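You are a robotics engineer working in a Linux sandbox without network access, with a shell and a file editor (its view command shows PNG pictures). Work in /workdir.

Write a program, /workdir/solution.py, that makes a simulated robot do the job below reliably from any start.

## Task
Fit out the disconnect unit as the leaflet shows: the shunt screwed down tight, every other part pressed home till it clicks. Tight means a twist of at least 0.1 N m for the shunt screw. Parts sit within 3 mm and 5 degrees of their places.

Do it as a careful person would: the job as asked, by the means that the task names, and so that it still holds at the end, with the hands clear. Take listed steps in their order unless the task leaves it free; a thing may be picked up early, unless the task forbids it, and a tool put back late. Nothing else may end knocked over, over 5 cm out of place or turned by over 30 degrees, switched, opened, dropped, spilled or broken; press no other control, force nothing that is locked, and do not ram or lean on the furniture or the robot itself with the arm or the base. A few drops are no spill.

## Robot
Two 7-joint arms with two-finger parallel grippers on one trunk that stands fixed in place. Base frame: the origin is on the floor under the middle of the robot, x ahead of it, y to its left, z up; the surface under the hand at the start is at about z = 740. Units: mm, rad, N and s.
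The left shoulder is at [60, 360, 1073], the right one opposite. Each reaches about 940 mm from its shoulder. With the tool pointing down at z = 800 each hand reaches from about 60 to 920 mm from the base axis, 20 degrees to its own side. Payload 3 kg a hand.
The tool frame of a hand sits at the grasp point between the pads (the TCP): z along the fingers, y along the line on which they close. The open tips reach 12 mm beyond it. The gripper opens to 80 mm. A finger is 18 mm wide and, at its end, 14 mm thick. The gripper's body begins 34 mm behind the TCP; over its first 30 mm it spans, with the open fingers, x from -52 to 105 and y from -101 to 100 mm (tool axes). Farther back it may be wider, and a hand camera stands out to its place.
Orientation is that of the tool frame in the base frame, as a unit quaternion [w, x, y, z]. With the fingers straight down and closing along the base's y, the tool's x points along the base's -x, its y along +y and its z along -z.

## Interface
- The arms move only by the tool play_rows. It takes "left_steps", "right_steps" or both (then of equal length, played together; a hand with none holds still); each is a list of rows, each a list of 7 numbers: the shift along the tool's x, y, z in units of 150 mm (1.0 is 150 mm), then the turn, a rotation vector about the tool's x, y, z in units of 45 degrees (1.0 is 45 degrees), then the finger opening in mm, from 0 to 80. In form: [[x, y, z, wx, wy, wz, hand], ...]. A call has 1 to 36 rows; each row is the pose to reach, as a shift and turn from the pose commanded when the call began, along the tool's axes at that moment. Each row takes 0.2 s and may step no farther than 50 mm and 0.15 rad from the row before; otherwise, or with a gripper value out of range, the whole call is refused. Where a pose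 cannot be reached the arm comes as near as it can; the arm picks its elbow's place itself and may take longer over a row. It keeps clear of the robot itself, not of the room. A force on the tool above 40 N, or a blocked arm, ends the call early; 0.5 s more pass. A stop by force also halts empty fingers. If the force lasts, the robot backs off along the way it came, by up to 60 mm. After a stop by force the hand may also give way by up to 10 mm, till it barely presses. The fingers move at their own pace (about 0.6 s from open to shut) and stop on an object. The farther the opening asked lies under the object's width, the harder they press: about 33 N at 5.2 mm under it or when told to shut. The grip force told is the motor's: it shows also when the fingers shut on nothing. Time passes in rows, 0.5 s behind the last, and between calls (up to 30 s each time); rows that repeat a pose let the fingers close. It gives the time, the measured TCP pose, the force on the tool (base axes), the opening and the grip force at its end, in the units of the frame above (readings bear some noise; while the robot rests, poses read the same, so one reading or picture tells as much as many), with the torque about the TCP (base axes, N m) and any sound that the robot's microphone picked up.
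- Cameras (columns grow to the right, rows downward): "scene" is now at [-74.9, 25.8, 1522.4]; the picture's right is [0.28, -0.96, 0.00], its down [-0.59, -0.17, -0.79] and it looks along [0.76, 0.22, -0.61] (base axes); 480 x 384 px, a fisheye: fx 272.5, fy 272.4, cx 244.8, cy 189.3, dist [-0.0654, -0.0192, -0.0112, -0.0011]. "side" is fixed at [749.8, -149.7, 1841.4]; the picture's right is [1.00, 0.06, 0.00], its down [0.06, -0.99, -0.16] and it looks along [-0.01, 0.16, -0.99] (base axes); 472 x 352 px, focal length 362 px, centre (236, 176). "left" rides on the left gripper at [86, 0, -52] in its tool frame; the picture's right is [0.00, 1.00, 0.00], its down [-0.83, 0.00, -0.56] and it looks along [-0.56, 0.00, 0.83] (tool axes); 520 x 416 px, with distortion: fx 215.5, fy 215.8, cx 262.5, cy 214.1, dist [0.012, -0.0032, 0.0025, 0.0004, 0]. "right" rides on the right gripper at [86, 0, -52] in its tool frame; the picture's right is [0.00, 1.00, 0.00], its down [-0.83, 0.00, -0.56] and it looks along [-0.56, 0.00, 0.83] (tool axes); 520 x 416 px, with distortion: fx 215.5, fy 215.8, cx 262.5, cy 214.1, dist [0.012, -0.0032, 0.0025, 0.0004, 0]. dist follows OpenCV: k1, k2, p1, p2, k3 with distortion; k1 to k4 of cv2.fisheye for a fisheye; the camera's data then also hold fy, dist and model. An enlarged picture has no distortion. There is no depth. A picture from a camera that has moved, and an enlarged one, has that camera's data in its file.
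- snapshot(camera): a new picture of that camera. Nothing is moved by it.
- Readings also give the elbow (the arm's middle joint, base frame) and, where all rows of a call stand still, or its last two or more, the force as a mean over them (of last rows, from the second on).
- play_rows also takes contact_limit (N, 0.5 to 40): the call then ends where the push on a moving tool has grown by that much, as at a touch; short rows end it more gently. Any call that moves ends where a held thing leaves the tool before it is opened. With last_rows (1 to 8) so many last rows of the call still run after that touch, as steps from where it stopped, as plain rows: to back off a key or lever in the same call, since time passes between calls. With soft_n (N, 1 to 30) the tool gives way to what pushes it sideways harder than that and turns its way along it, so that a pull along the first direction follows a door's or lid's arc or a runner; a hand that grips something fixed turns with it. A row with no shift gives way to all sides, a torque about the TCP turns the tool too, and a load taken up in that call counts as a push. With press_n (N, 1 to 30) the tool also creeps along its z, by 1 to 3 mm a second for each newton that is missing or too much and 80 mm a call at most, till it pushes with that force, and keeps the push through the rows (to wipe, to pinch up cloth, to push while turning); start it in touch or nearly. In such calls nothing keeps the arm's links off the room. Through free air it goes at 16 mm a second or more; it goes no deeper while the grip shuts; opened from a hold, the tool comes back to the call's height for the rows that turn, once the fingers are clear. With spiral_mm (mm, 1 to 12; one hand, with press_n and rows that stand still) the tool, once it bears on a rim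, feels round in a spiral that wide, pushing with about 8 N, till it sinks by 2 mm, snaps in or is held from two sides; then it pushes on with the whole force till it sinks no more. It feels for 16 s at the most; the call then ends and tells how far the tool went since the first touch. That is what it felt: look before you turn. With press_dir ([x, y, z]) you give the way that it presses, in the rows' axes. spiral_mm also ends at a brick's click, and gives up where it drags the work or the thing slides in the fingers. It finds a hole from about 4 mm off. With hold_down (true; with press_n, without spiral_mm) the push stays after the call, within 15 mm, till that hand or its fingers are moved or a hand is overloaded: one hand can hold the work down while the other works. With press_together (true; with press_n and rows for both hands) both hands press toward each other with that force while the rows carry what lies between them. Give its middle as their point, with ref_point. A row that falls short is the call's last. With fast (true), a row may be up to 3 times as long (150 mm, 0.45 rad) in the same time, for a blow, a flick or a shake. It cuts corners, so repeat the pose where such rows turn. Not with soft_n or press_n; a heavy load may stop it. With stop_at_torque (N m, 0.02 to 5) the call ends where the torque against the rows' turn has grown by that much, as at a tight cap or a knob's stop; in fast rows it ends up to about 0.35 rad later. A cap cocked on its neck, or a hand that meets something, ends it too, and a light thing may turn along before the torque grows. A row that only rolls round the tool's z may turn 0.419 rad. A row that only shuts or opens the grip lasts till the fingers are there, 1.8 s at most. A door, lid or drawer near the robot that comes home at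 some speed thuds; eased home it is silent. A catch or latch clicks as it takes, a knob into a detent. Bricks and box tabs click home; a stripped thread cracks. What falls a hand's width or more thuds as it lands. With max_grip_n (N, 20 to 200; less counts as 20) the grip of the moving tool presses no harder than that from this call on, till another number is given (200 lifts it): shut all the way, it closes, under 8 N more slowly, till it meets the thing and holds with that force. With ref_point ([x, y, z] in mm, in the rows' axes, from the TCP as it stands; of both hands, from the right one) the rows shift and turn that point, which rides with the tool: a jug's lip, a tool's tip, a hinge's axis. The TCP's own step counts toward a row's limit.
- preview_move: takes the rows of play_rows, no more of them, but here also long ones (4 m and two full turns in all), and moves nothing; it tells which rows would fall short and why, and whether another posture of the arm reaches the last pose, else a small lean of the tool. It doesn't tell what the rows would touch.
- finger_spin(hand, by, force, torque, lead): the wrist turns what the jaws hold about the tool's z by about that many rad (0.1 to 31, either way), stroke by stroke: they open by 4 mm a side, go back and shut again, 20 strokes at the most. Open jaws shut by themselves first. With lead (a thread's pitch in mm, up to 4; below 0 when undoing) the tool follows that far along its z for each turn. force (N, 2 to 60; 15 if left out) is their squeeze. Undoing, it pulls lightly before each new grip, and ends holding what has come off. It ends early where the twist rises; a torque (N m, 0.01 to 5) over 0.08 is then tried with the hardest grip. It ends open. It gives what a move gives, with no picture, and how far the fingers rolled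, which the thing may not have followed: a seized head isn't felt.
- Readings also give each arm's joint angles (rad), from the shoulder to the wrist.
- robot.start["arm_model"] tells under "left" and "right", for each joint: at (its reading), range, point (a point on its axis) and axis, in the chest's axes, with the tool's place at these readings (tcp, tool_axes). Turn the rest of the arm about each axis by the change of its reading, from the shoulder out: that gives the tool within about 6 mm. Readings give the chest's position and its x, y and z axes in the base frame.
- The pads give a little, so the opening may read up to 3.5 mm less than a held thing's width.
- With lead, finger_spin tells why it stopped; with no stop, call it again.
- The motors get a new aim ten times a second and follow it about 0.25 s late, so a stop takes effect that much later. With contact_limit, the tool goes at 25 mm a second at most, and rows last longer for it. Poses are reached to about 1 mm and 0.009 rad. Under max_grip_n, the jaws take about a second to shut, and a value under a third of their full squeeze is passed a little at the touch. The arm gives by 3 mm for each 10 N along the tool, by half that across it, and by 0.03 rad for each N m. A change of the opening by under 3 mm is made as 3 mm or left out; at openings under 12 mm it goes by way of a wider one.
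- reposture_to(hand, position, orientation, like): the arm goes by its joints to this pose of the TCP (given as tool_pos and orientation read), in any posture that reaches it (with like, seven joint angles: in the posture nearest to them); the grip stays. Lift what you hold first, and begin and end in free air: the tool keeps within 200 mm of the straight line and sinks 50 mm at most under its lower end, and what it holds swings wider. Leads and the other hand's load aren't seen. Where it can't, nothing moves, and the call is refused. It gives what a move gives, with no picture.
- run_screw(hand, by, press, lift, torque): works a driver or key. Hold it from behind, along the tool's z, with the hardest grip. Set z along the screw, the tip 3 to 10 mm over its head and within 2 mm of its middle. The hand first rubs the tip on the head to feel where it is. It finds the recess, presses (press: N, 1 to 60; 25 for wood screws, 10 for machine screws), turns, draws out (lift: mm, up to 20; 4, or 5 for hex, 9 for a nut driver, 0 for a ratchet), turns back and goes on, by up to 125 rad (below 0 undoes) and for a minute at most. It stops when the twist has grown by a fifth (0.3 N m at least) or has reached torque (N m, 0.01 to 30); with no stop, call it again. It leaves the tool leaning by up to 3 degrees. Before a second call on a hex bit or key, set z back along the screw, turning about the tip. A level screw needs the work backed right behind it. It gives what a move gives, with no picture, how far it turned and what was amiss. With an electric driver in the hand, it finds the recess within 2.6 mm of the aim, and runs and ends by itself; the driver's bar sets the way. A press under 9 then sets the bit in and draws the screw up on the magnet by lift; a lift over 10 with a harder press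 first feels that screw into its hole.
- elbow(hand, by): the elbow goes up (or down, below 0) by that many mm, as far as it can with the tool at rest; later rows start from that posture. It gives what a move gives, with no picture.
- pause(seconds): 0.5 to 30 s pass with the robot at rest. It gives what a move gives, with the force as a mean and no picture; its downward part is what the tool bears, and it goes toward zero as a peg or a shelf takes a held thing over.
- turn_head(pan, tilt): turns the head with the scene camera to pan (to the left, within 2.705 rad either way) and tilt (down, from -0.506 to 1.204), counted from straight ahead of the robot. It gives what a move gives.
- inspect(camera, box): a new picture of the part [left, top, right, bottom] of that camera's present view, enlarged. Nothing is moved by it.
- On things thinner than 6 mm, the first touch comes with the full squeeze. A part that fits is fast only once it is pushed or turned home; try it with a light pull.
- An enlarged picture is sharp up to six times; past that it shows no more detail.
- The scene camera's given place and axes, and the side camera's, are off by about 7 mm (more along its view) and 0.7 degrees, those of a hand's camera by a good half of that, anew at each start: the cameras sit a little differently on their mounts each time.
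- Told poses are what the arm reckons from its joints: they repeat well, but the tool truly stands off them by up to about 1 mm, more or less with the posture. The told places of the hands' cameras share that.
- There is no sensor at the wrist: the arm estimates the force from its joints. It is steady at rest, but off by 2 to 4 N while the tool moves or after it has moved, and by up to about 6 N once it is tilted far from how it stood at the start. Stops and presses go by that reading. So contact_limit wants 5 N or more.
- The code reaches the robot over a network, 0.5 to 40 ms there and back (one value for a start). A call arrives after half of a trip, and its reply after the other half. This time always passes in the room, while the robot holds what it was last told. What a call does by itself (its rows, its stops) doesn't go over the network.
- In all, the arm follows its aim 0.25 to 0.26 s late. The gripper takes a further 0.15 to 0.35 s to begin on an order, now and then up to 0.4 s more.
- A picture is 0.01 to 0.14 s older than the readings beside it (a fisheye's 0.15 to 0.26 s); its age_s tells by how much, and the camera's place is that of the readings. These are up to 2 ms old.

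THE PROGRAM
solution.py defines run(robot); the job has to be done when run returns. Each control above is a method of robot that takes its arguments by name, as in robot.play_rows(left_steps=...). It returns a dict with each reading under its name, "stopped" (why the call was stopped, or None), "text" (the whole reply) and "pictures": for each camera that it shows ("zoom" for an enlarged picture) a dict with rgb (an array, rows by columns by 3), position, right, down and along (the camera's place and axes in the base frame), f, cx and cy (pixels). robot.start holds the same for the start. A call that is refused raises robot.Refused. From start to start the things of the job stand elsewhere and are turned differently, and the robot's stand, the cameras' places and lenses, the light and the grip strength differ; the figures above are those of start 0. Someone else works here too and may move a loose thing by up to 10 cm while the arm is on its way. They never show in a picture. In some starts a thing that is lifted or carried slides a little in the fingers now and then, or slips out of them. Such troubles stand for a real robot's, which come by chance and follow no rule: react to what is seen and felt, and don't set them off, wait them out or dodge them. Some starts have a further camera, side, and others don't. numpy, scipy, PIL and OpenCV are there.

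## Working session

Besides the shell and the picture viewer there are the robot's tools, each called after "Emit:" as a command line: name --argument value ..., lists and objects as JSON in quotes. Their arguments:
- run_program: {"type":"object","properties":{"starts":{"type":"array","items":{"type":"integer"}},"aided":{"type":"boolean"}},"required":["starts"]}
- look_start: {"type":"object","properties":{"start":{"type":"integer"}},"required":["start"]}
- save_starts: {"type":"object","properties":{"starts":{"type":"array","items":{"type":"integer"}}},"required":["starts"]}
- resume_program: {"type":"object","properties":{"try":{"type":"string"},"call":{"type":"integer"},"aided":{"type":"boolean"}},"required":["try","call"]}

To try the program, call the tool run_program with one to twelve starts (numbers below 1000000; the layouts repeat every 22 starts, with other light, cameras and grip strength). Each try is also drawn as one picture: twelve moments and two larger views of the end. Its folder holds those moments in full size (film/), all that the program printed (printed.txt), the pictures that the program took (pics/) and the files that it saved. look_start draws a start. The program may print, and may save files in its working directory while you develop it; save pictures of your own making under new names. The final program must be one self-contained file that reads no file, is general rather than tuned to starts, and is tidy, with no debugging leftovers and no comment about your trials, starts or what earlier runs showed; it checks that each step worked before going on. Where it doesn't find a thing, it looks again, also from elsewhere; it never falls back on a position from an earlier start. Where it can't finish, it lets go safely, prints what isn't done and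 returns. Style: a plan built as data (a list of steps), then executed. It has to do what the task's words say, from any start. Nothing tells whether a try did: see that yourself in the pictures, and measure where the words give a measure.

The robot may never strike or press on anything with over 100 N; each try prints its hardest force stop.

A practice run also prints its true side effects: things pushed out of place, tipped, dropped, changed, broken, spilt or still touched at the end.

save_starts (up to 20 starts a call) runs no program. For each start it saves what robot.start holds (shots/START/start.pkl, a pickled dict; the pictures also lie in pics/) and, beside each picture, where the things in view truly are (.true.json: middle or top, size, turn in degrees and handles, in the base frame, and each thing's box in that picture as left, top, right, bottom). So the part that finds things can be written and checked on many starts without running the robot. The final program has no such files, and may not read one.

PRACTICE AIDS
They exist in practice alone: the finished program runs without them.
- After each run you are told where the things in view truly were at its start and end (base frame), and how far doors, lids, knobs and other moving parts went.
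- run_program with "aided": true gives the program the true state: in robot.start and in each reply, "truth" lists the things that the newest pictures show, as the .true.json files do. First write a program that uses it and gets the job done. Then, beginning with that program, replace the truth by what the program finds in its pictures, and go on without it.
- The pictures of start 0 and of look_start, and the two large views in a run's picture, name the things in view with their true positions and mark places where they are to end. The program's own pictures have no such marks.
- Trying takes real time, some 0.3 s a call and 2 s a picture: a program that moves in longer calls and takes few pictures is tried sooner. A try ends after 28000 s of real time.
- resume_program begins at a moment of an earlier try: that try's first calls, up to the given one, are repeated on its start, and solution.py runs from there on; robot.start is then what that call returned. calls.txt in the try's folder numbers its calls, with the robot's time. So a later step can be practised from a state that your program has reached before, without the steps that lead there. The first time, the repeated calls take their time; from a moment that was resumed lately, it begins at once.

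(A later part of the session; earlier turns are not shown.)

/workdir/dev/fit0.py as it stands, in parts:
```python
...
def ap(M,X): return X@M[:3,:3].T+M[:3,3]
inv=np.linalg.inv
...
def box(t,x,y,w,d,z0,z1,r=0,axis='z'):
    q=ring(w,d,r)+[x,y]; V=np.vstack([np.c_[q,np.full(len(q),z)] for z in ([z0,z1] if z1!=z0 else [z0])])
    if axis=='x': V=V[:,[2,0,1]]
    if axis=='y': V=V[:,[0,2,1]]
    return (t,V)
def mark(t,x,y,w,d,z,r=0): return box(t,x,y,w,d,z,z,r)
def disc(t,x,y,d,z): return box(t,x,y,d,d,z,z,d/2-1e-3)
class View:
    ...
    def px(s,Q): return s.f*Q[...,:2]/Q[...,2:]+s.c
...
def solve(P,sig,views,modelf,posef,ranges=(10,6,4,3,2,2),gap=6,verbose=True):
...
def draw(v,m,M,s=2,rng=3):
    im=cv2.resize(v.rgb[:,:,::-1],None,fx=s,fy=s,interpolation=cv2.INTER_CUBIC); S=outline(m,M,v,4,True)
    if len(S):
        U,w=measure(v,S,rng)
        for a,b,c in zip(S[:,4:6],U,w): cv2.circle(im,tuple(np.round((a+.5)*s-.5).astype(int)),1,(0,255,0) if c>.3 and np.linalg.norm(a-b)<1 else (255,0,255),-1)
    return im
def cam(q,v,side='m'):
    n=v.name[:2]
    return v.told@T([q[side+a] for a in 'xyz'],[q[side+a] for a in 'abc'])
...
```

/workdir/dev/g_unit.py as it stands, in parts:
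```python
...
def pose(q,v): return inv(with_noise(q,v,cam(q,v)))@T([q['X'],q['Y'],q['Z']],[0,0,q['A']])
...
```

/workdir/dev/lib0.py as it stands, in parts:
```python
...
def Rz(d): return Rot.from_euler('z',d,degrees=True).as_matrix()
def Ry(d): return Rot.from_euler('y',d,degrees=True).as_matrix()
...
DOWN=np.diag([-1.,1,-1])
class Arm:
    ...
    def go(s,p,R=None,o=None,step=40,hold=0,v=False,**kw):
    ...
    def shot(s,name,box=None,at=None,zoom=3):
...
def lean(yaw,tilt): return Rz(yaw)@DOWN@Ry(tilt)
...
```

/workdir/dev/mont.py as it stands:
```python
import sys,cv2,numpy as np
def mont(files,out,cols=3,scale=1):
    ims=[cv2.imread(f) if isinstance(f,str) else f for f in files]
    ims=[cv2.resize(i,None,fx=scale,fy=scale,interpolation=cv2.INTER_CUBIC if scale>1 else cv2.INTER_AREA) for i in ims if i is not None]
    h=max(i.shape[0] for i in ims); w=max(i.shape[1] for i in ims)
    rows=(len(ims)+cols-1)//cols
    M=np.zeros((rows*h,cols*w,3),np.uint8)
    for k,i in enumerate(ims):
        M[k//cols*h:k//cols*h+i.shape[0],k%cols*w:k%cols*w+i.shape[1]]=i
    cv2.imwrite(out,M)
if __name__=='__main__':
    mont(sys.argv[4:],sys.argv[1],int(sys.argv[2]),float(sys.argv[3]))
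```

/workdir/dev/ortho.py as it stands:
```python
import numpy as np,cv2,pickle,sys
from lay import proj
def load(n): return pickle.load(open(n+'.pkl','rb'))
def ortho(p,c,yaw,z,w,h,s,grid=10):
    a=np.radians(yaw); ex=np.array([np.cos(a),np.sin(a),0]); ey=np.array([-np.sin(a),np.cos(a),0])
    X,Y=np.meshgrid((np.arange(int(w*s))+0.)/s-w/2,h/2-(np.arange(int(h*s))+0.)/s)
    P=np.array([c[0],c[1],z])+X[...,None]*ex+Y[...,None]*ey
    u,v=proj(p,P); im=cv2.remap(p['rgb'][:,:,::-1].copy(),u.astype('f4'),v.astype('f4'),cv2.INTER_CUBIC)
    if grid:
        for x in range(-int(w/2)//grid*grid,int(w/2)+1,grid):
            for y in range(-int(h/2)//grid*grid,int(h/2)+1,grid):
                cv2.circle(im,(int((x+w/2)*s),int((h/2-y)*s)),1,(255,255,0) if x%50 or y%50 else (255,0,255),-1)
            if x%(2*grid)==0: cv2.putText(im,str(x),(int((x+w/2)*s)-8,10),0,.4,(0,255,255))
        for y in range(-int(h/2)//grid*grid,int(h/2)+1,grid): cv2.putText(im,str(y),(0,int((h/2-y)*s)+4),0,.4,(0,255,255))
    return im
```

View /workdir/view/m1.png

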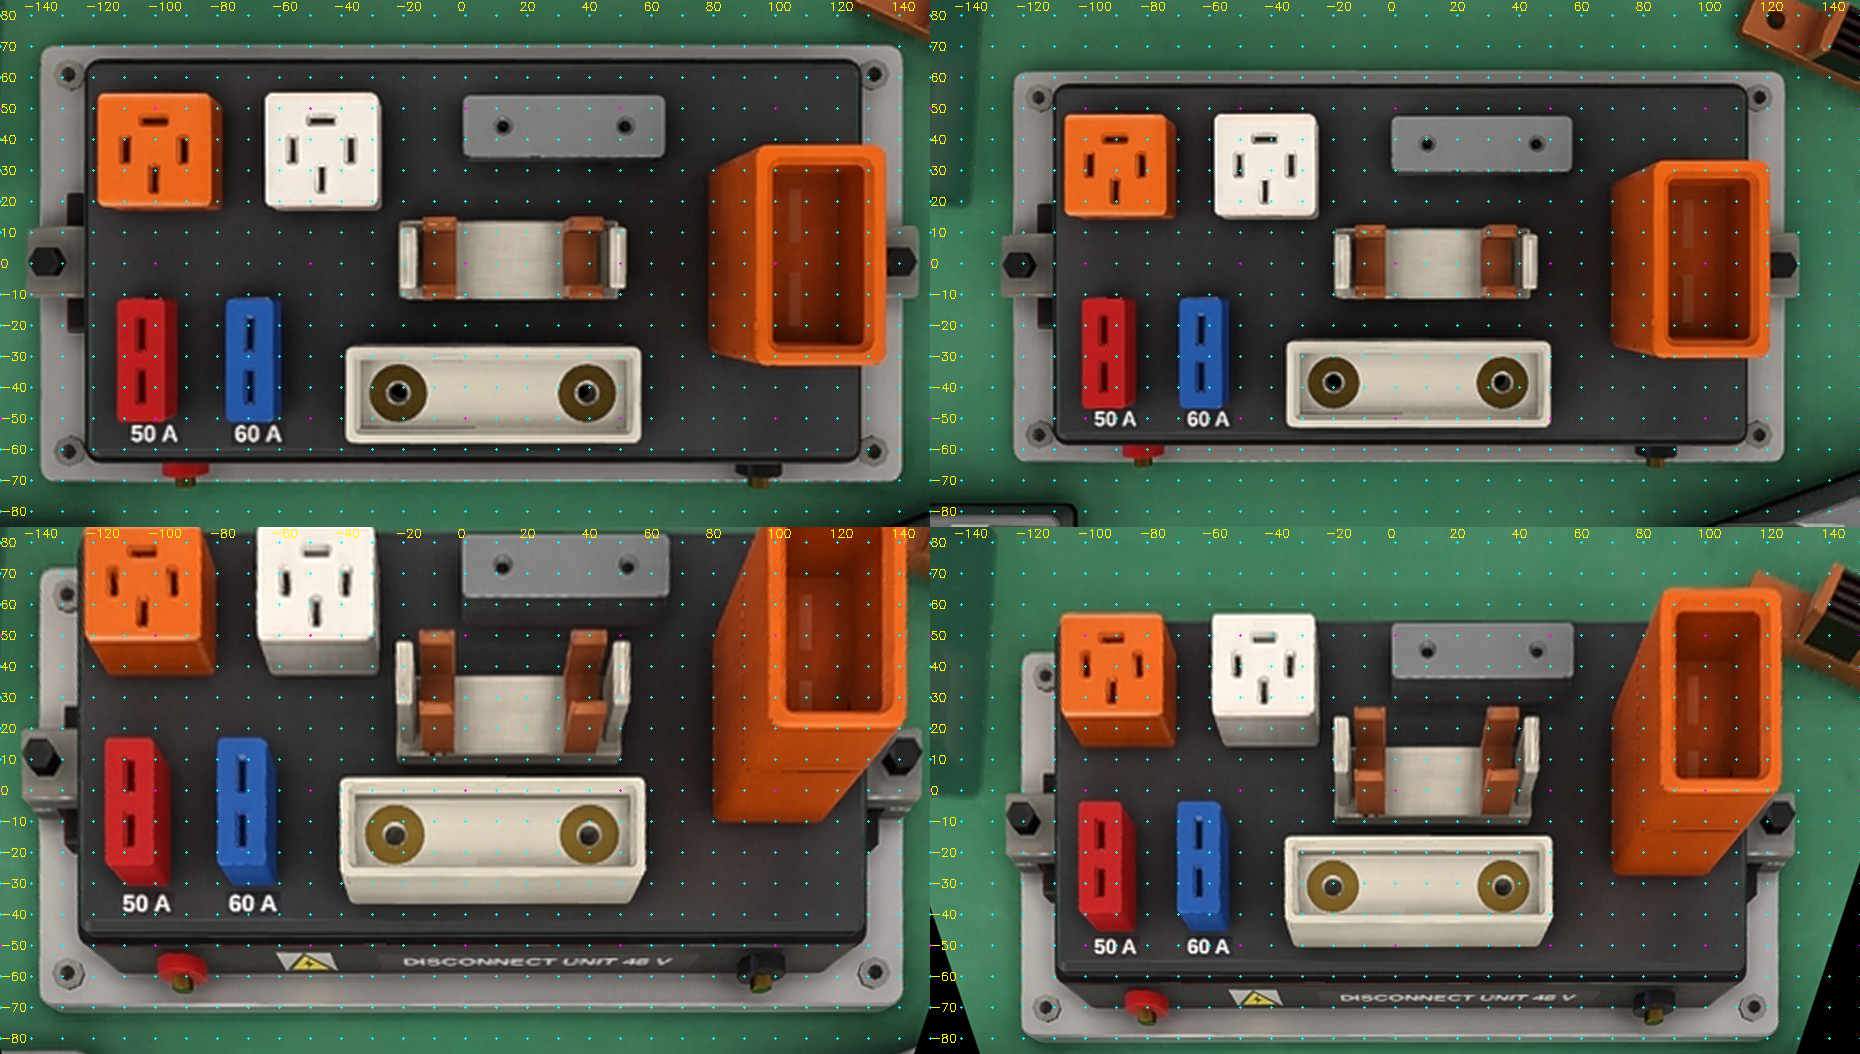

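View /workdir/view/m2.png

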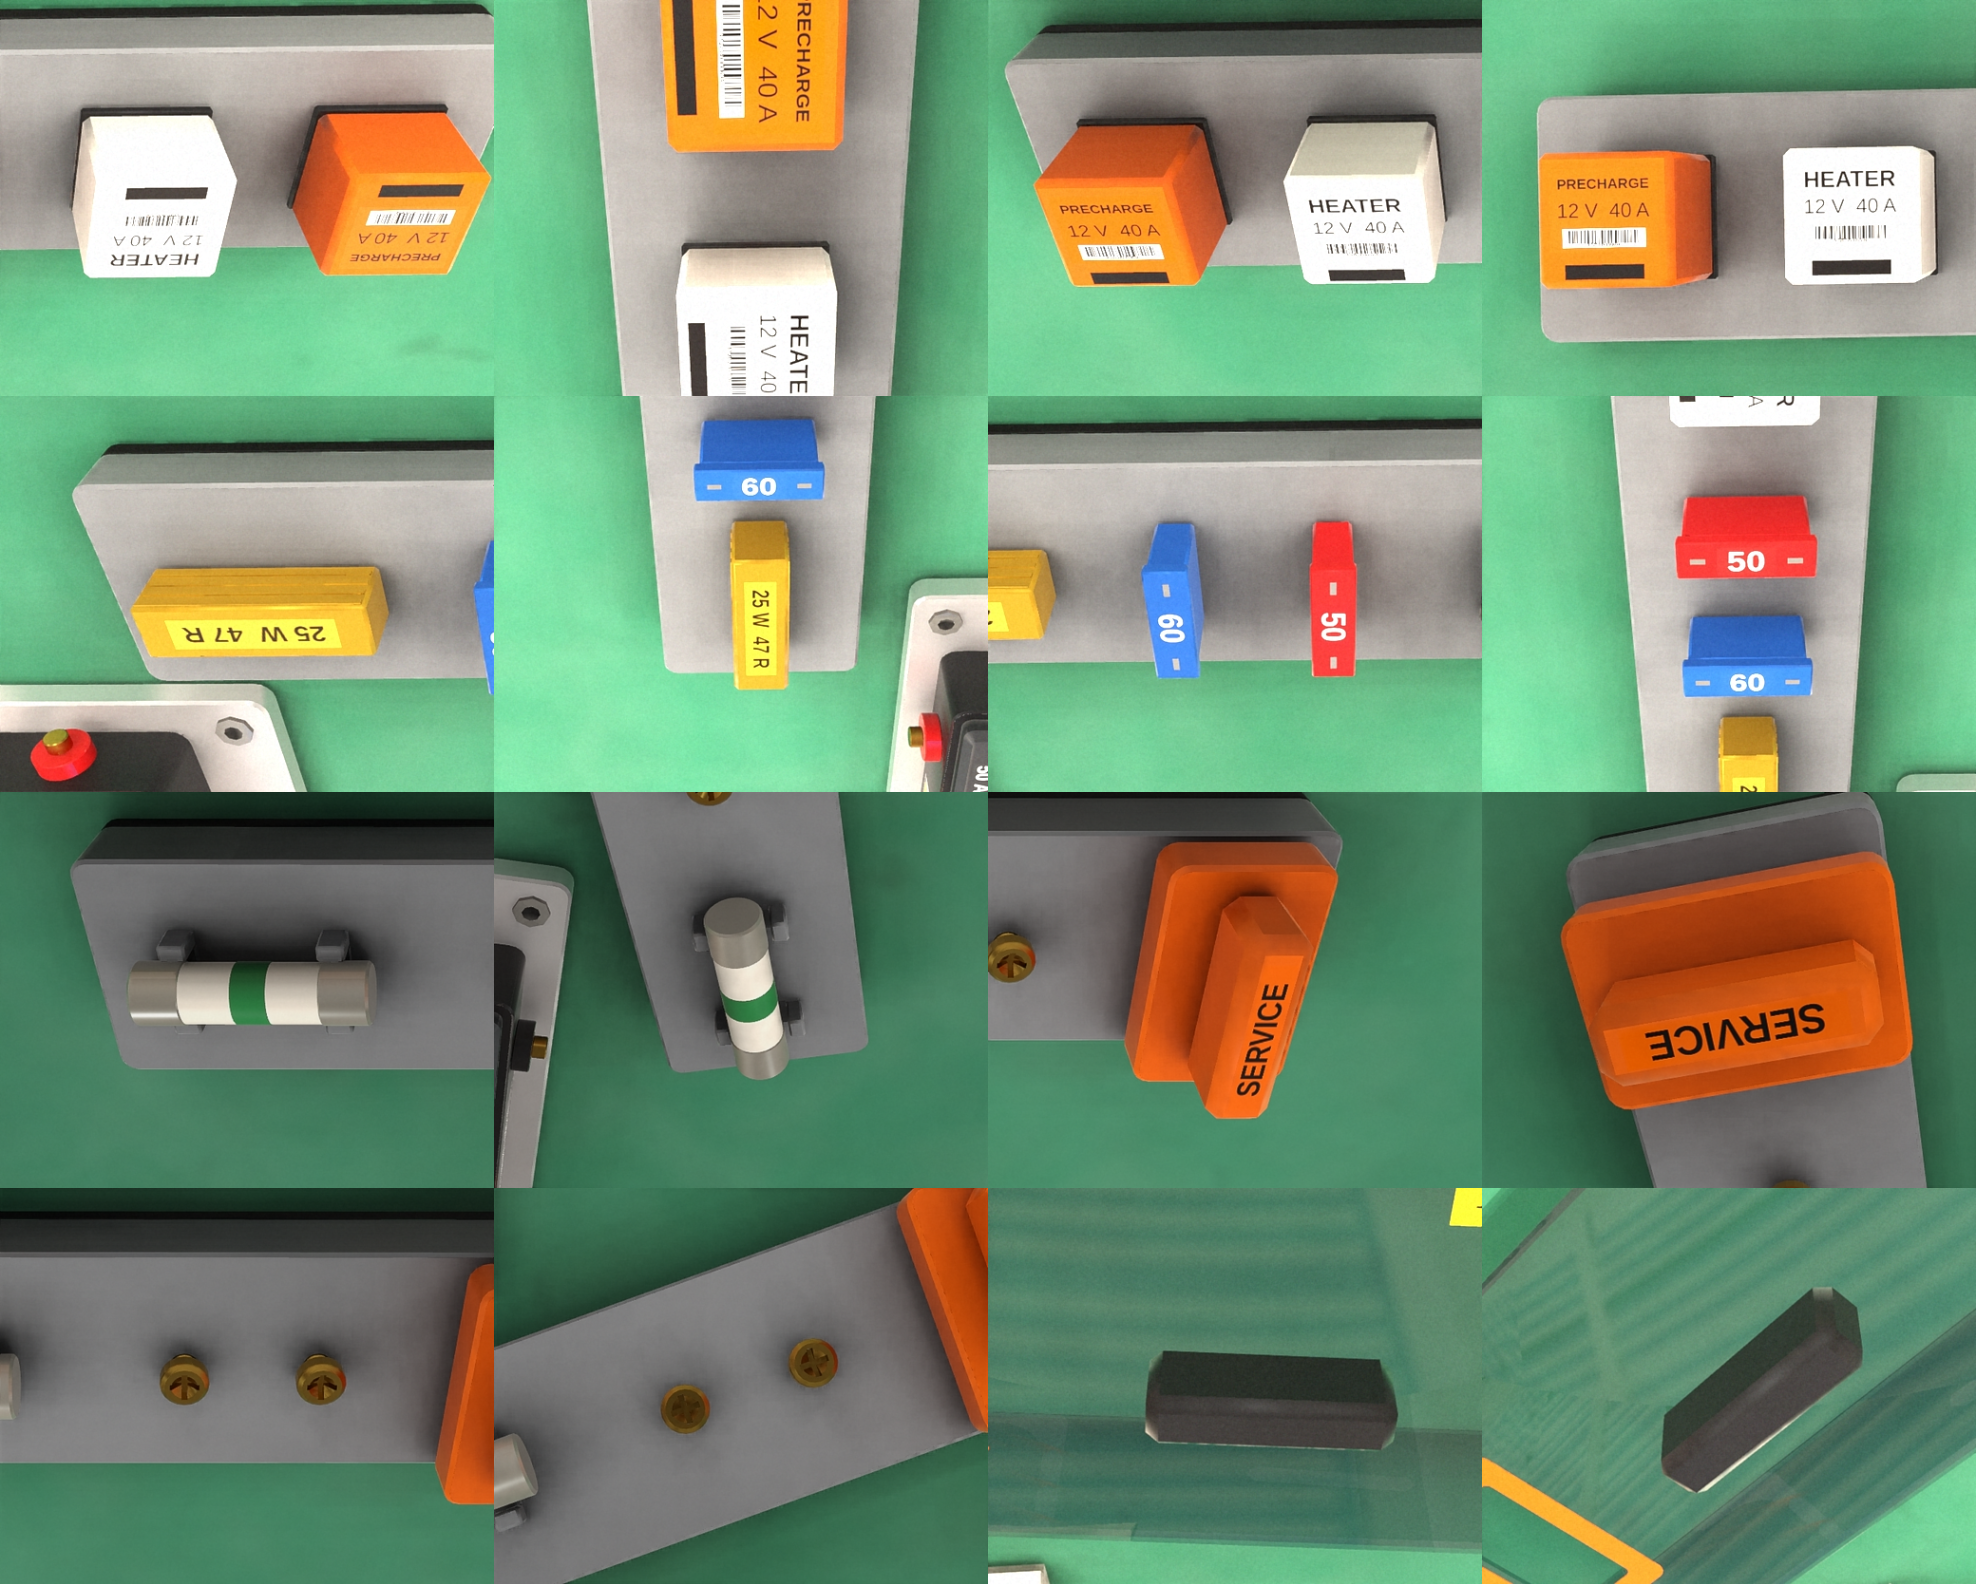

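```bash
cd /workdir/dev; cat > g_parts.py <<'E'
from g_unit import *
import sys
PU=pickle.load(open('unit2.pkl','rb')); PU={k:v for k,v in PU.items() if '_' not in k}
PL=dict(PU); PL.update({'m'+a:0 for a in 'xyzabc'}); ms={'m'+a:s for a,s in zip('xyzabc',[40,40,40,5,5,5])}
vl=[View(R+'v%d'%i) for i in range(5)]
PL=solve(PL,ms,vl,model,pose,(12,10,8,6,4)); PL=solve(PL,dict(X=9,Y=9,Z=.1,A=9,**ms),vl,model,pose,(4,3,2)); print({k:round(float(PL[k]),2) for k in ['X','Y','Z','A',*ms]})
MR={k:PU[k] for k in ms}; ML={k:PL[k] for k in ms}
def bev(t,x,y,w,d,z0,z1,r,b):
    a=box(t,x,y,w,d,z0,z1-b,r)[1]; c=box(t,x,y,w-2*b,d-2*b,z1,z1,max(r-b,.01))[1]; return (t,np.vstack([a,c]))
out=[]
def do(name,M,views,xya,G,mf,fixed={},rngs=(6,4,3,2,2),show=(0,1),s=.95):
    vs=[View(R+v) for v in views]; P=dict(M,X=xya[0],Y=xya[1],A=xya[2],Z=740,**G,**fixed)
    for v in vs: P.update({v.name[:2]+'_'+a:0 for a in 'xyz'})
    P=solve(P,dict(X=5,Y=5,A=3),vs,mf,pose,rngs[:2],verbose=False)
    P=solve(P,dict(X=5,Y=5,A=3,**{k:3 for k in G},**{k:.1 for k in P if '_' in k}),vs,mf,pose,rngs)
    print(name,xya,{k:round(float(P[k]),2) for k in ['X','Y','A',*G]})
    out.extend(draw(vs[i],mf(P),pose(P,vs[i]),s) for i in show)
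h=lambda c:['h%d%s'%(i,k) for k in c for i in range(4)]
f=lambda c:['f%d%s'%(i,k) for k in c for i in range(4)]
for t,y in(('orange',290),('light',240)):
    do(t,ML,h('da'),(654.5,y,-90),dict(w=28,z0=20,z1=43,by=-10.5,bw=16,bd=3),lambda g:[bev(t,0,0,g['w'],g['w'],g['z0'],g['z1'],1.8,.8),mark('dark',0,g['by'],g['bw'],g['bd'],g['z1'])],show=(2,))
for t,y in(('red',192),('blue',158)):
    do(t,ML,h('ca'),(655,y,-90),dict(w=9,d=29,w2=8,d2=27,z0=18,zm=33,z1=37),lambda g:[box(t,0,0,g['w'],g['d'],g['zm'],g['z1'],.7),box(t,0,0,g['w2'],g['d2'],g['z0'],g['zm'],1)],show=(1,))
do('res',ML,h('ba'),(655,104,-90),dict(w=50,d=14,z0=18,z1=33),lambda g:[bev('yellow',0,0,g['w'],g['d'],g['z0'],g['z1'],1,.7)],show=(0,))
do('cart',MR,f('ba'),(653,-181,-70),dict(d=14,z=31,a=14,b=3.8),lambda g:[box('light',0,g['z'],g['d'],g['d'],-g['a'],g['a'],g['d']/2-.01,'x'),],show=(0,))
do('cart2',MR,f('ba'),(653,-181,-70),dict(d=14,z=31,b=3.8),lambda g:[box('green',0,g['z'],g['d'],g['d'],-g['b'],g['b'],g['d']/2-.01,'x'),],show=(1,))
do('plug',MR,f('da'),(699,-311,-70),dict(w=34,d=56,z0=24,z1=31,hw=14,hd=46,z2=57),lambda g:[bev('orange',0,0,g['w'],g['d'],g['z0'],g['z1'],4,.8),bev('orange',0,0,g['hw'],g['hd'],g['z1'],g['z2'],3,2)])
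do('screw',MR,f('c'),(673,-239,-70),dict(d=10.5,z0=26,z1=30,s=5),lambda g:[bev('brass',0,0,g['d'],g['d'],g['z0'],g['z1'],g['d']/2-.01,.8),box('brass',0,0,g['s'],g['s'],18,g['z0'],g['s']/2-.01)],show=(0,))
do('shunt',MR,['s0','s1','s2','s3'],(848,-209,-114),dict(w=72,d=18,t=3,hp=26,hd=7,ww=26,wd=18,z1=19,fw=18,fd=17,fz=18),lambda g:[box('copper',0,0,g['w'],g['d'],0,g['t'],.5),*[box('copper',s*(g['ww']+g['fw'])/4,0,(g['ww']-g['fw'])/2,g['wd'],g['t'],g['z1'],.3) for s in(-1,1)],box('dark',0,0,g['fw'],g['fd'],g['t'],g['fz']),*[disc('dark',s*g['hp'],0,g['hd'],g['t']) for s in(-1,1)]],show=(0,2))
do('cover',ML,['c0','c1','c2','c0b','c1b','c2b'],(858,218,-93),dict(z=55,hw=50,hd=14,z2=72,fx=86,fw=38,fd=60,iw=26,idd=48,lx=-76,ly=-46,lw=56,ld=14),lambda g:[bev('dark',0,0,g['hw'],g['hd'],g['z'],g['z2'],3,2),mark('orange',g['fx'],0,g['fw'],g['fd'],g['z']+.5,2),mark('green',g['fx'],0,g['iw'],g['idd'],g['z']+.5,1),mark('yellow',g['lx'],g['ly'],g['lw'],g['ld'],g['z'])],rngs=(14,10,10,6,4,3,2),show=(0,1))
do('driver',MR,['d1','d2','d3'],(943,-366,-54),dict(w=42,d=42,z0=116,z1=226,r=8),lambda g:[bev('orange',0,0,g['w'],g['d'],g['z0'],g['z1'],g['r'],3)],rngs=(12,8,6,4,3,2))
mont(out,'../view/m1.png',4)
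pickle.dump((MR,ML),open('mounts.pkl','wb'))
E
python3 g_parts.py
```

```text
n 2232 inl 0.8388875825920633 med 0.5280827246091948
n 2231 inl 0.9467043805052987 med 0.2980313618160824
{'X': 769.04, 'Y': -47.69, 'Z': 739.83, 'A': -89.22, 'mx': -3.75, 'my': -1.1, 'mz': -0.2, 'ma': 0.06, 'mb': 0.22, 'mc': -0.22}
n 708 inl 0.8446080314372422 med 0.24155365163616405
orange (654.5, 290, -90) {'X': 651.73, 'Y': 290.3, 'A': -88.87, 'w': 27.46, 'z0': 20.72, 'z1': 42.2, 'by': -7.07, 'bw': 14.95, 'bd': 2.97}
n 682 inl 0.9941348973607038 med 0.22389299024327441
light (654.5, 240, -90) {'X': 652.71, 'Y': 240.5, 'A': -88.89, 'w': 27.59, 'z0': 20.77, 'z1': 42.33, 'by': -10.46, 'bw': 15.71, 'bd': 2.83}
n 372 inl 0.9724712737805128 med 0.26884936340615306
red (655, 192, -90) {'X': 653.62, 'Y': 192.54, 'A': -88.57, 'w': 9.37, 'd': 29.41, 'w2': 8.41, 'd2': 27.13, 'z0': 17.97, 'zm': 34.32, 'z1': 36.29}
n 366 inl 0.9615920005287182 med 0.26440293340601795
blue (655, 158, -90) {'X': 654.25, 'Y': 158.53, 'A': -88.9, 'w': 9.1, 'd': 29.38, 'w2': 8.51, 'd2': 27.04, 'z0': 17.9, 'zm': 33.86, 'z1': 36.28}
n 557 inl 0.8892532696485652 med 0.19143509277317933
res (655, 104, -90) {'X': 655.51, 'Y': 104.59, 'A': -88.84, 'w': 50.01, 'd': 14.73, 'z0': 18.51, 'z1': 31.91}
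n 355 inl 0.829940205984295 med 0.2890966070333061
cart (653, -181, -70) {'X': 651.17, 'Y': -180.07, 'A': -69.58, 'd': 13.71, 'z': 31.07, 'a': 13.51, 'b': 3.8}
n 166 inl 0.6810745297122363 med 0.37448190725942365
cart2 (653, -181, -70) {'X': 650.95, 'Y': -179.78, 'A': -69.52, 'd': 13.41, 'z': 31.27, 'b': 2.16}
n 804 inl 0.9763681592039801 med 0.128098435720326
plug (699, -311, -70) {'X': 698.97, 'Y': -310.79, 'A': -69.59, 'w': 34.03, 'd': 55.98, 'z0': 26.75, 'z1': 37.52, 'hw': 12.72, 'hd': 46.13, 'z2': 57.04}
n 109 inl 0.7966248950834048 med 0.24237144091821777
screw (673, -239, -70) {'X': 672.56, 'Y': -239.6, 'A': -70.16, 'd': 10.81, 'z0': 26.16, 'z1': 30.16, 's': 2.2}
n 845 inl 0.9194478701903084 med 0.1816497203241004
shunt (848, -209, -114) {'X': 847.15, 'Y': -209.52, 'A': -113.93, 'w': 71.86, 'd': 17.79, 't': 6.64, 'hp': 25.91, 'hd': 6.49, 'ww': 25.86, 'wd': 17.88, 'z1': 18.49, 'fw': 17.98, 'fd': 17.51, 'fz': 18.29}
n 846 inl 0.7982736711017561 med 0.4009920330037854
cover (858, 218, -93) {'X': 858.16, 'Y': 221.47, 'A': -93.12, 'z': 48.58, 'hw': 55.62, 'hd': 11.18, 'z2': 70.06, 'fx': 88.29, 'fw': 40.79, 'fd': 62.82, 'iw': 25.52, 'idd': 47.02, 'lx': -80.21, 'ly': -49.69, 'lw': 53.89, 'ld': 12.4}
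n 227 inl 0.9889265930809233 med 0.2273572231728711
driver (943, -366, -54) {'X': 942.3, 'Y': -365.69, 'A': -53.76, 'w': 41.74, 'd': 41.5, 'z0': 122.0, 'z1': 224.87, 'r': 5.57}
```

View /workdir/view/m1.png

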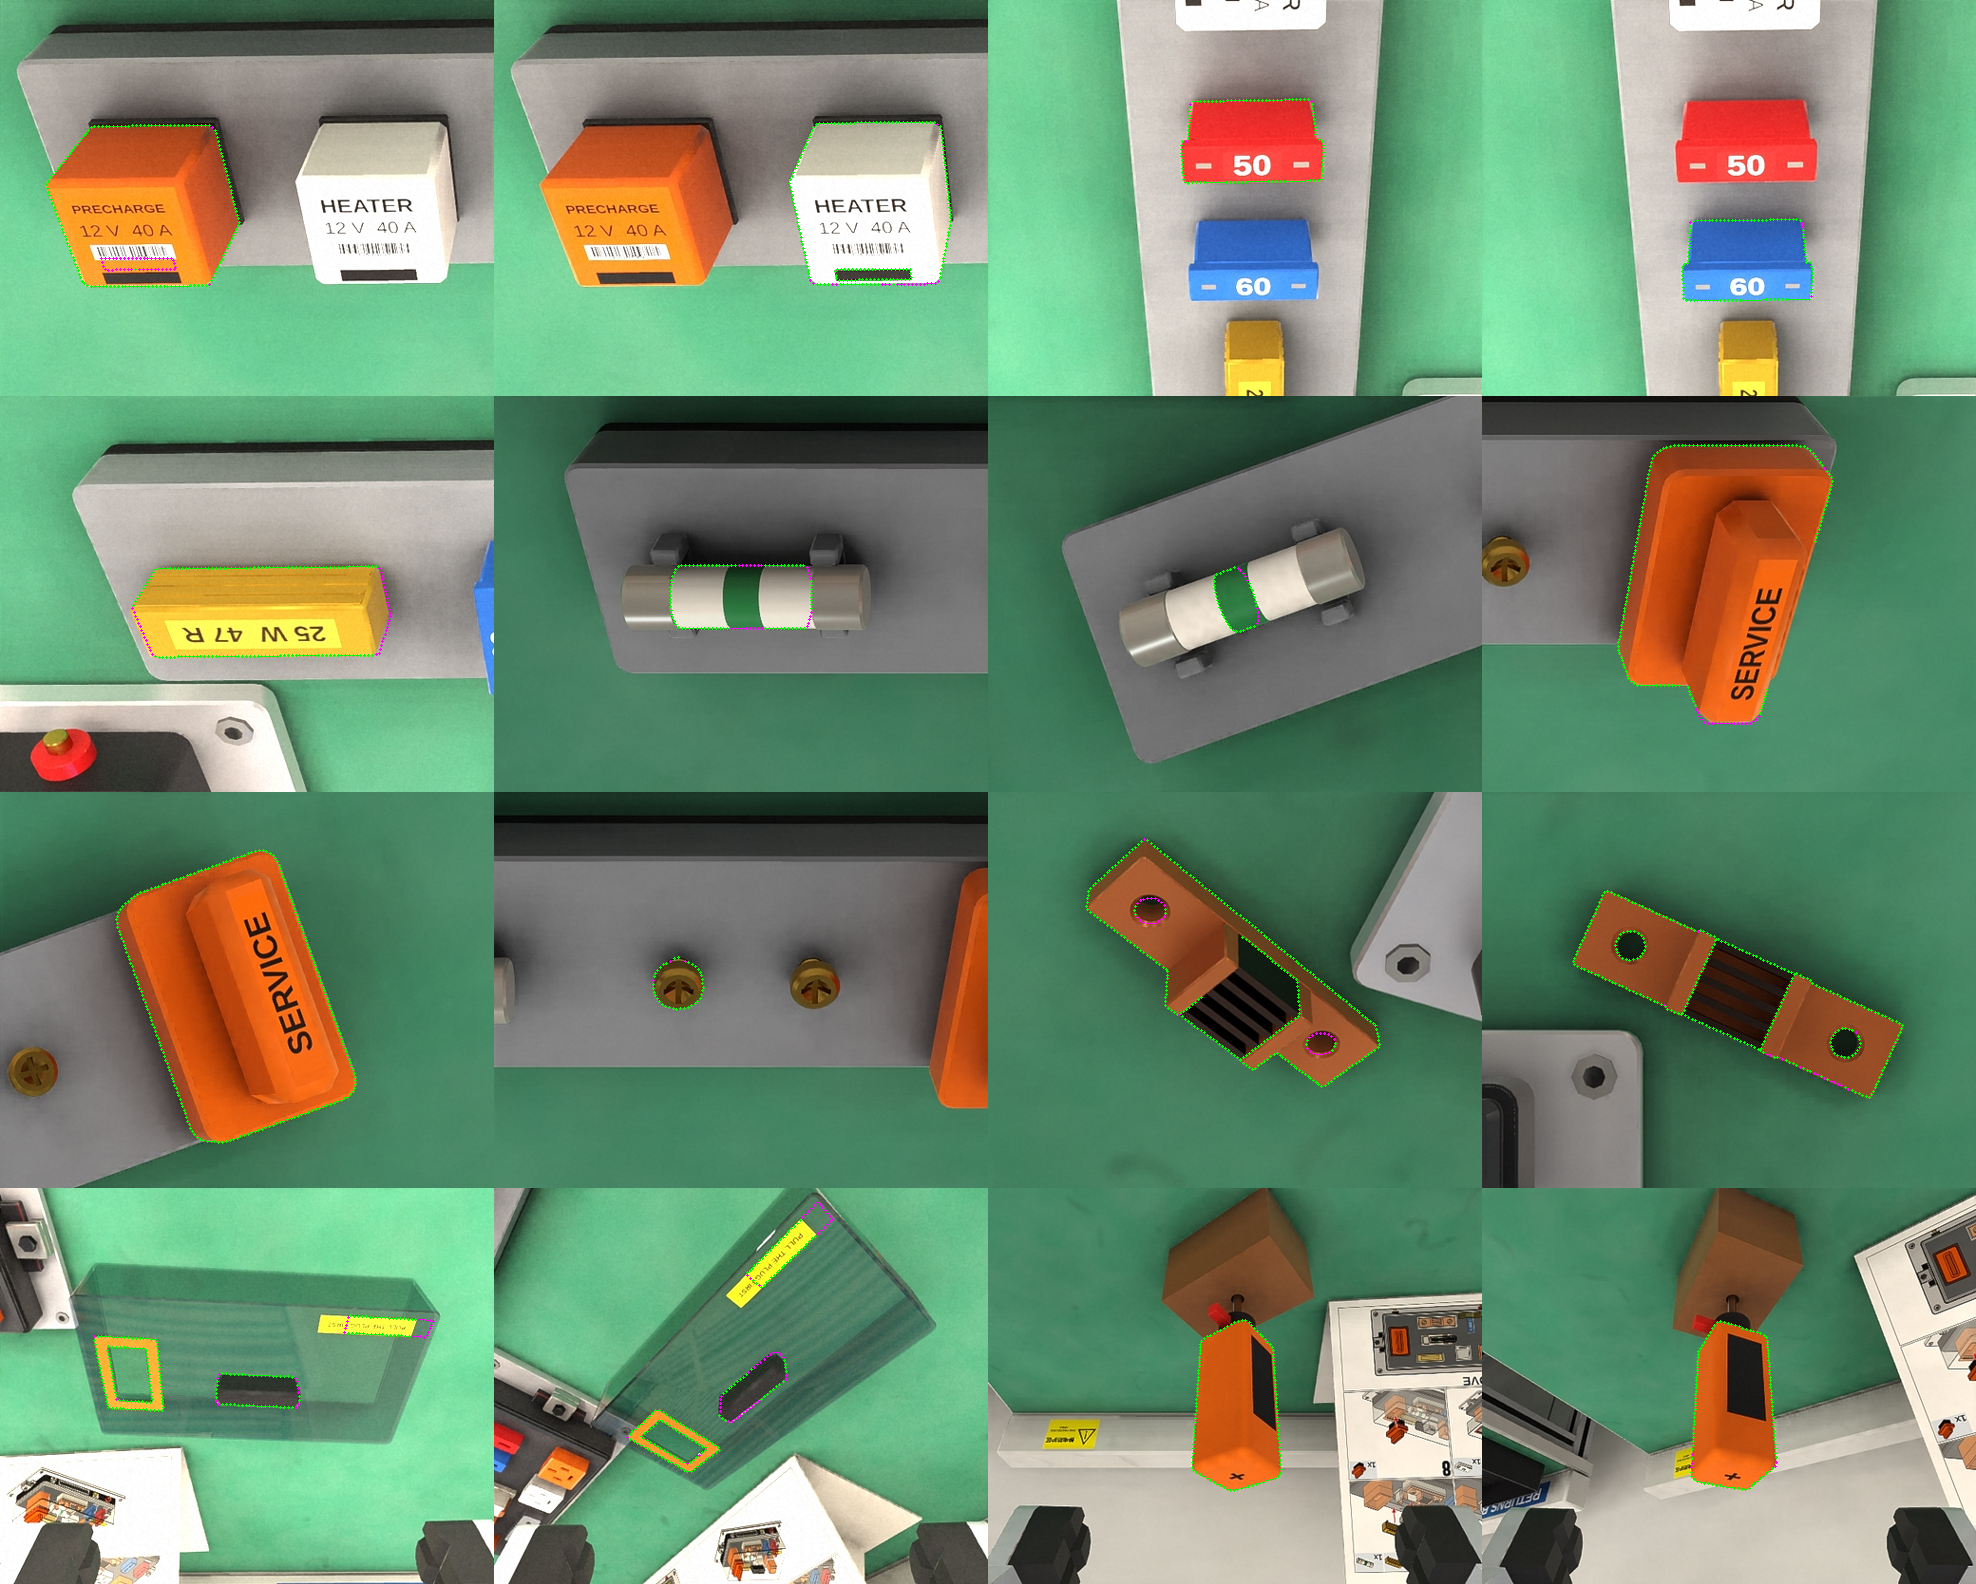

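```bash
cd /workdir
R=runs/006_start1; python3 dev/mont.py view/m1.png 2 1.8 $R/g80.png $R/g50.png $R/g20.png $R/g0.png
```

```text
(no output)
```

View /workdir/view/m1.png

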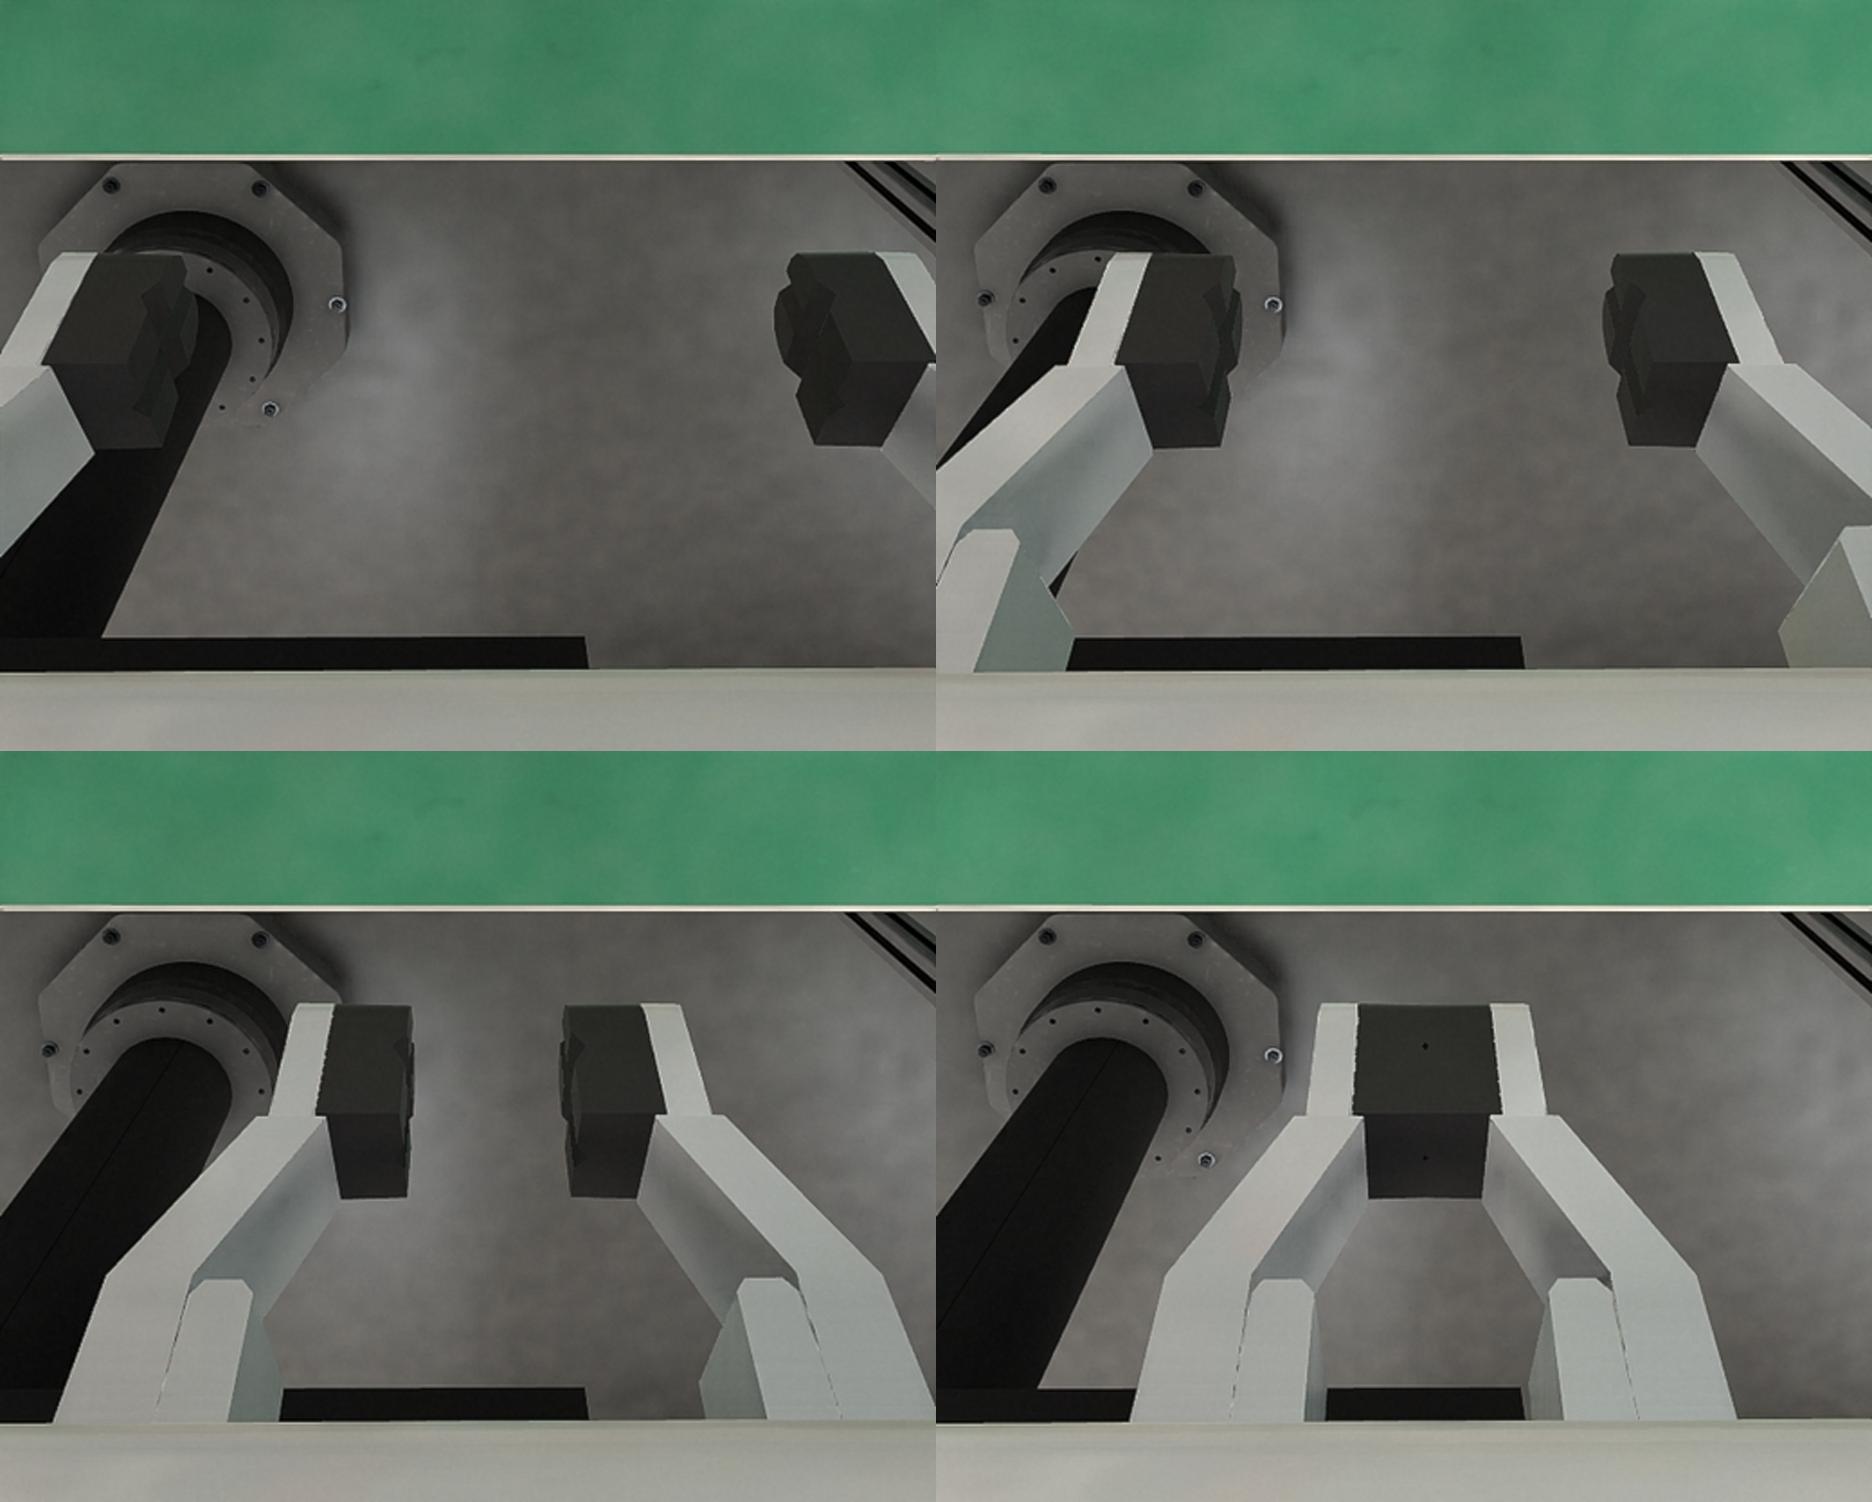

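```bash
cd /workdir/dev; cat > g_fing.py <<'E'
from g_unit import *
MR,ML=pickle.load(open('mounts.pkl','rb'))
vs={o:View(R+'g%d'%o) for o in (80,50,20,0)}
off={80:(0,0),50:(936,0),20:(0,751),0:(936,751)}
obs={'pad tip back':{(80,1):(877,253),(50,1):(1694,253),(20,1):(640,1004),(0,1):(1490,1004),(0,-1):(1358,1004),(20,-1):(334,1004),(50,-1):(1150,253),(80,-1):(98,253)},
'metal tip out':{(80,1):(912,253),(50,1):(1731,253),(20,1):(678,1004),(0,1):(1526,1004),(0,-1):(1322,1004),(20,-1):(297,1004),(50,-1):(1113,253),(80,-1):(62,253)},
'pad root back':{(50,1):(1738,362),(20,1):(666,1114),(0,1):(1499,1114),(0,-1):(1353,1114),(20,-1):(317,1114),(50,-1):(1116,362),(80,-1):(42,362)},
'metal root out':{(50,1):(1783,364),(20,1):(710,1116),(0,1):(1545,1116),(0,-1):(1308,1116),(20,-1):(271,1116),(50,-1):(1070,364)},
'knuckle out':{(50,1):(1798,365),(20,1):(724,1117),(0,1):(1561,1117),(0,-1):(1293,1117),(20,-1):(257,1117),(50,-1):(1056,365)},
'knuckle in':{(50,1):(1729,364),(20,1):(657,1116),(0,1):(1491,1116),(0,-1):(1363,1116),(20,-1):(325,1116),(50,-1):(1124,364)},
'elbow out':{(20,1):(883,1275),(0,1):(1697,1275),(0,-1):(1166,1275),(20,-1):(106,1275)},
'elbow in':{(20,1):(797,1275),(0,1):(1611,1275),(0,-1):(1252,1275),(20,-1):(192,1275)},
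'far back':{(80,1):(881,446),(50,1):(1696,446),(20,1):(637,1198),(0,1):(1482,1198),(0,-1):(1368,1198),(20,-1):(341,1198),(50,-1):(1152,448),(80,-1):(95,448)},
'far in':{(80,1):(814,444),(50,1):(1629,445),(20,1):(571,1196),(20,-1):(407,1196),(50,-1):(1220,446),(80,-1):(163,446)},
'low out':{(20,1):(930,1400),(0,1):(1738,1419),(0,-1):(1130,1422),(20,-1):(53,1421)}}
from scipy.optimize import least_squares
for n,ob in obs.items():
    def res(x):
        r=[]
        for (o,s),uv in ob.items():
            v=vs[o]; M=inv(cam(MR,v))@v.tool
            r+=list(v.px(ap(M,np.array([x[0],s*(x[1]+o/2)+x[3],x[2]])))-((np.array(uv)-off[o]+.5)/1.8-.5))
        return r
    r=least_squares(res,[8,8,0,0]); print(n,r.x,np.abs(r.fun).max().round(1))
print(inv(vs[0].tool)@vs[0].told)
from ortho import ortho
def corr(v,P):
    M=cam(P,v); p=dict(v.p); p.update(position=M[:3,3],right=M[:3,0],down=M[:3,1],along=M[:3,2]); return p
mont([ortho(corr(View(R+n),ML),[858,219],-92.5,z,260,140,3) for n,z in (('c2',794),('c0',794))],'../view/m1.png',2)
E
python3 g_fing.py; cd ..; cat dev/lib0.py > solution.py; cat >> solution.py <<'E'
def run(robot):
    L=Arm(robot,'left'); A=Arm(robot,'right')
    A.go([560,-120,1020],lean(180,45),50)
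    R=np.array([[0,1,0],[0,0,-1],[-1,0,0.]])
    L.go([560,200,1000],lean(-90,0)); L.go([560,200,953],lean(-90,-45)); L.go([560,200,953],lean(-90,-90))
    print(L.cR, L.last['left_joint angles'],A.last['right_joint angles'])
    L.shot('a0',box=[0,0,520,416])
    L.go([560,0,953]); L.shot('a1',box=[0,0,520,416])
    L.go([560,-120,953],step=15);print(L.last['text'][-300:], L.last['left_joint angles'])
    robot.inspect(camera='scene',box=[200,120,360,280]); 
    A.go([560,-120,1020],lean(180,0),50);print(A.last['text'][-300:])
    robot.inspect(camera='scene',box=[200,120,360,280]); 
    L.go([560,100,953]); L.shot('a2',box=[0,0,520,416])
    A.go([560,-120,1020],lean(90,0),50); L.shot('a3',box=[0,0,520,416])
    p=A.cp.copy()
    for d in [.3,.3,.3,-.3,-.3,-.3,1,-1]:
        p=p+[d,d,0]; A.go(p)
    print(robot.preview_move(right_steps=[[0,0,0,0,0,0,50],[0,3,0,0,0,0,50]]))
E
```

```text
pad tip back [9.18 8.58 8.08 0.07] 2.3
metal tip out [ 9.   13.19  8.23  0.1 ] 2.5
pad root back [10.02  8.21 -7.38  0.25] 3.0
metal root out [10.93 12.76 -8.18  0.15] 2.3
knuckle out [10.56 14.41 -8.06  0.21] 2.1
knuckle in [11.08  7.03 -8.28  0.15] 2.5
elbow out [ 17.46  21.59 -26.57   0.09] 0.7
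elbow in [ 17.47  14.59 -26.57   0.03] 0.5
far back [-7.2   7.24 -7.25  0.35] 2.1
far in [-9.87  0.13 -5.6   0.43] 1.1
low out [ 14.68  22.6  -34.97  -0.02] 9.0
[[  0.    -0.83  -0.56  85.67]
 [  1.     0.    -0.     0.42]
 [  0.    -0.56   0.83 -52.66]
 [  0.     0.     0.     1.  ]]
```

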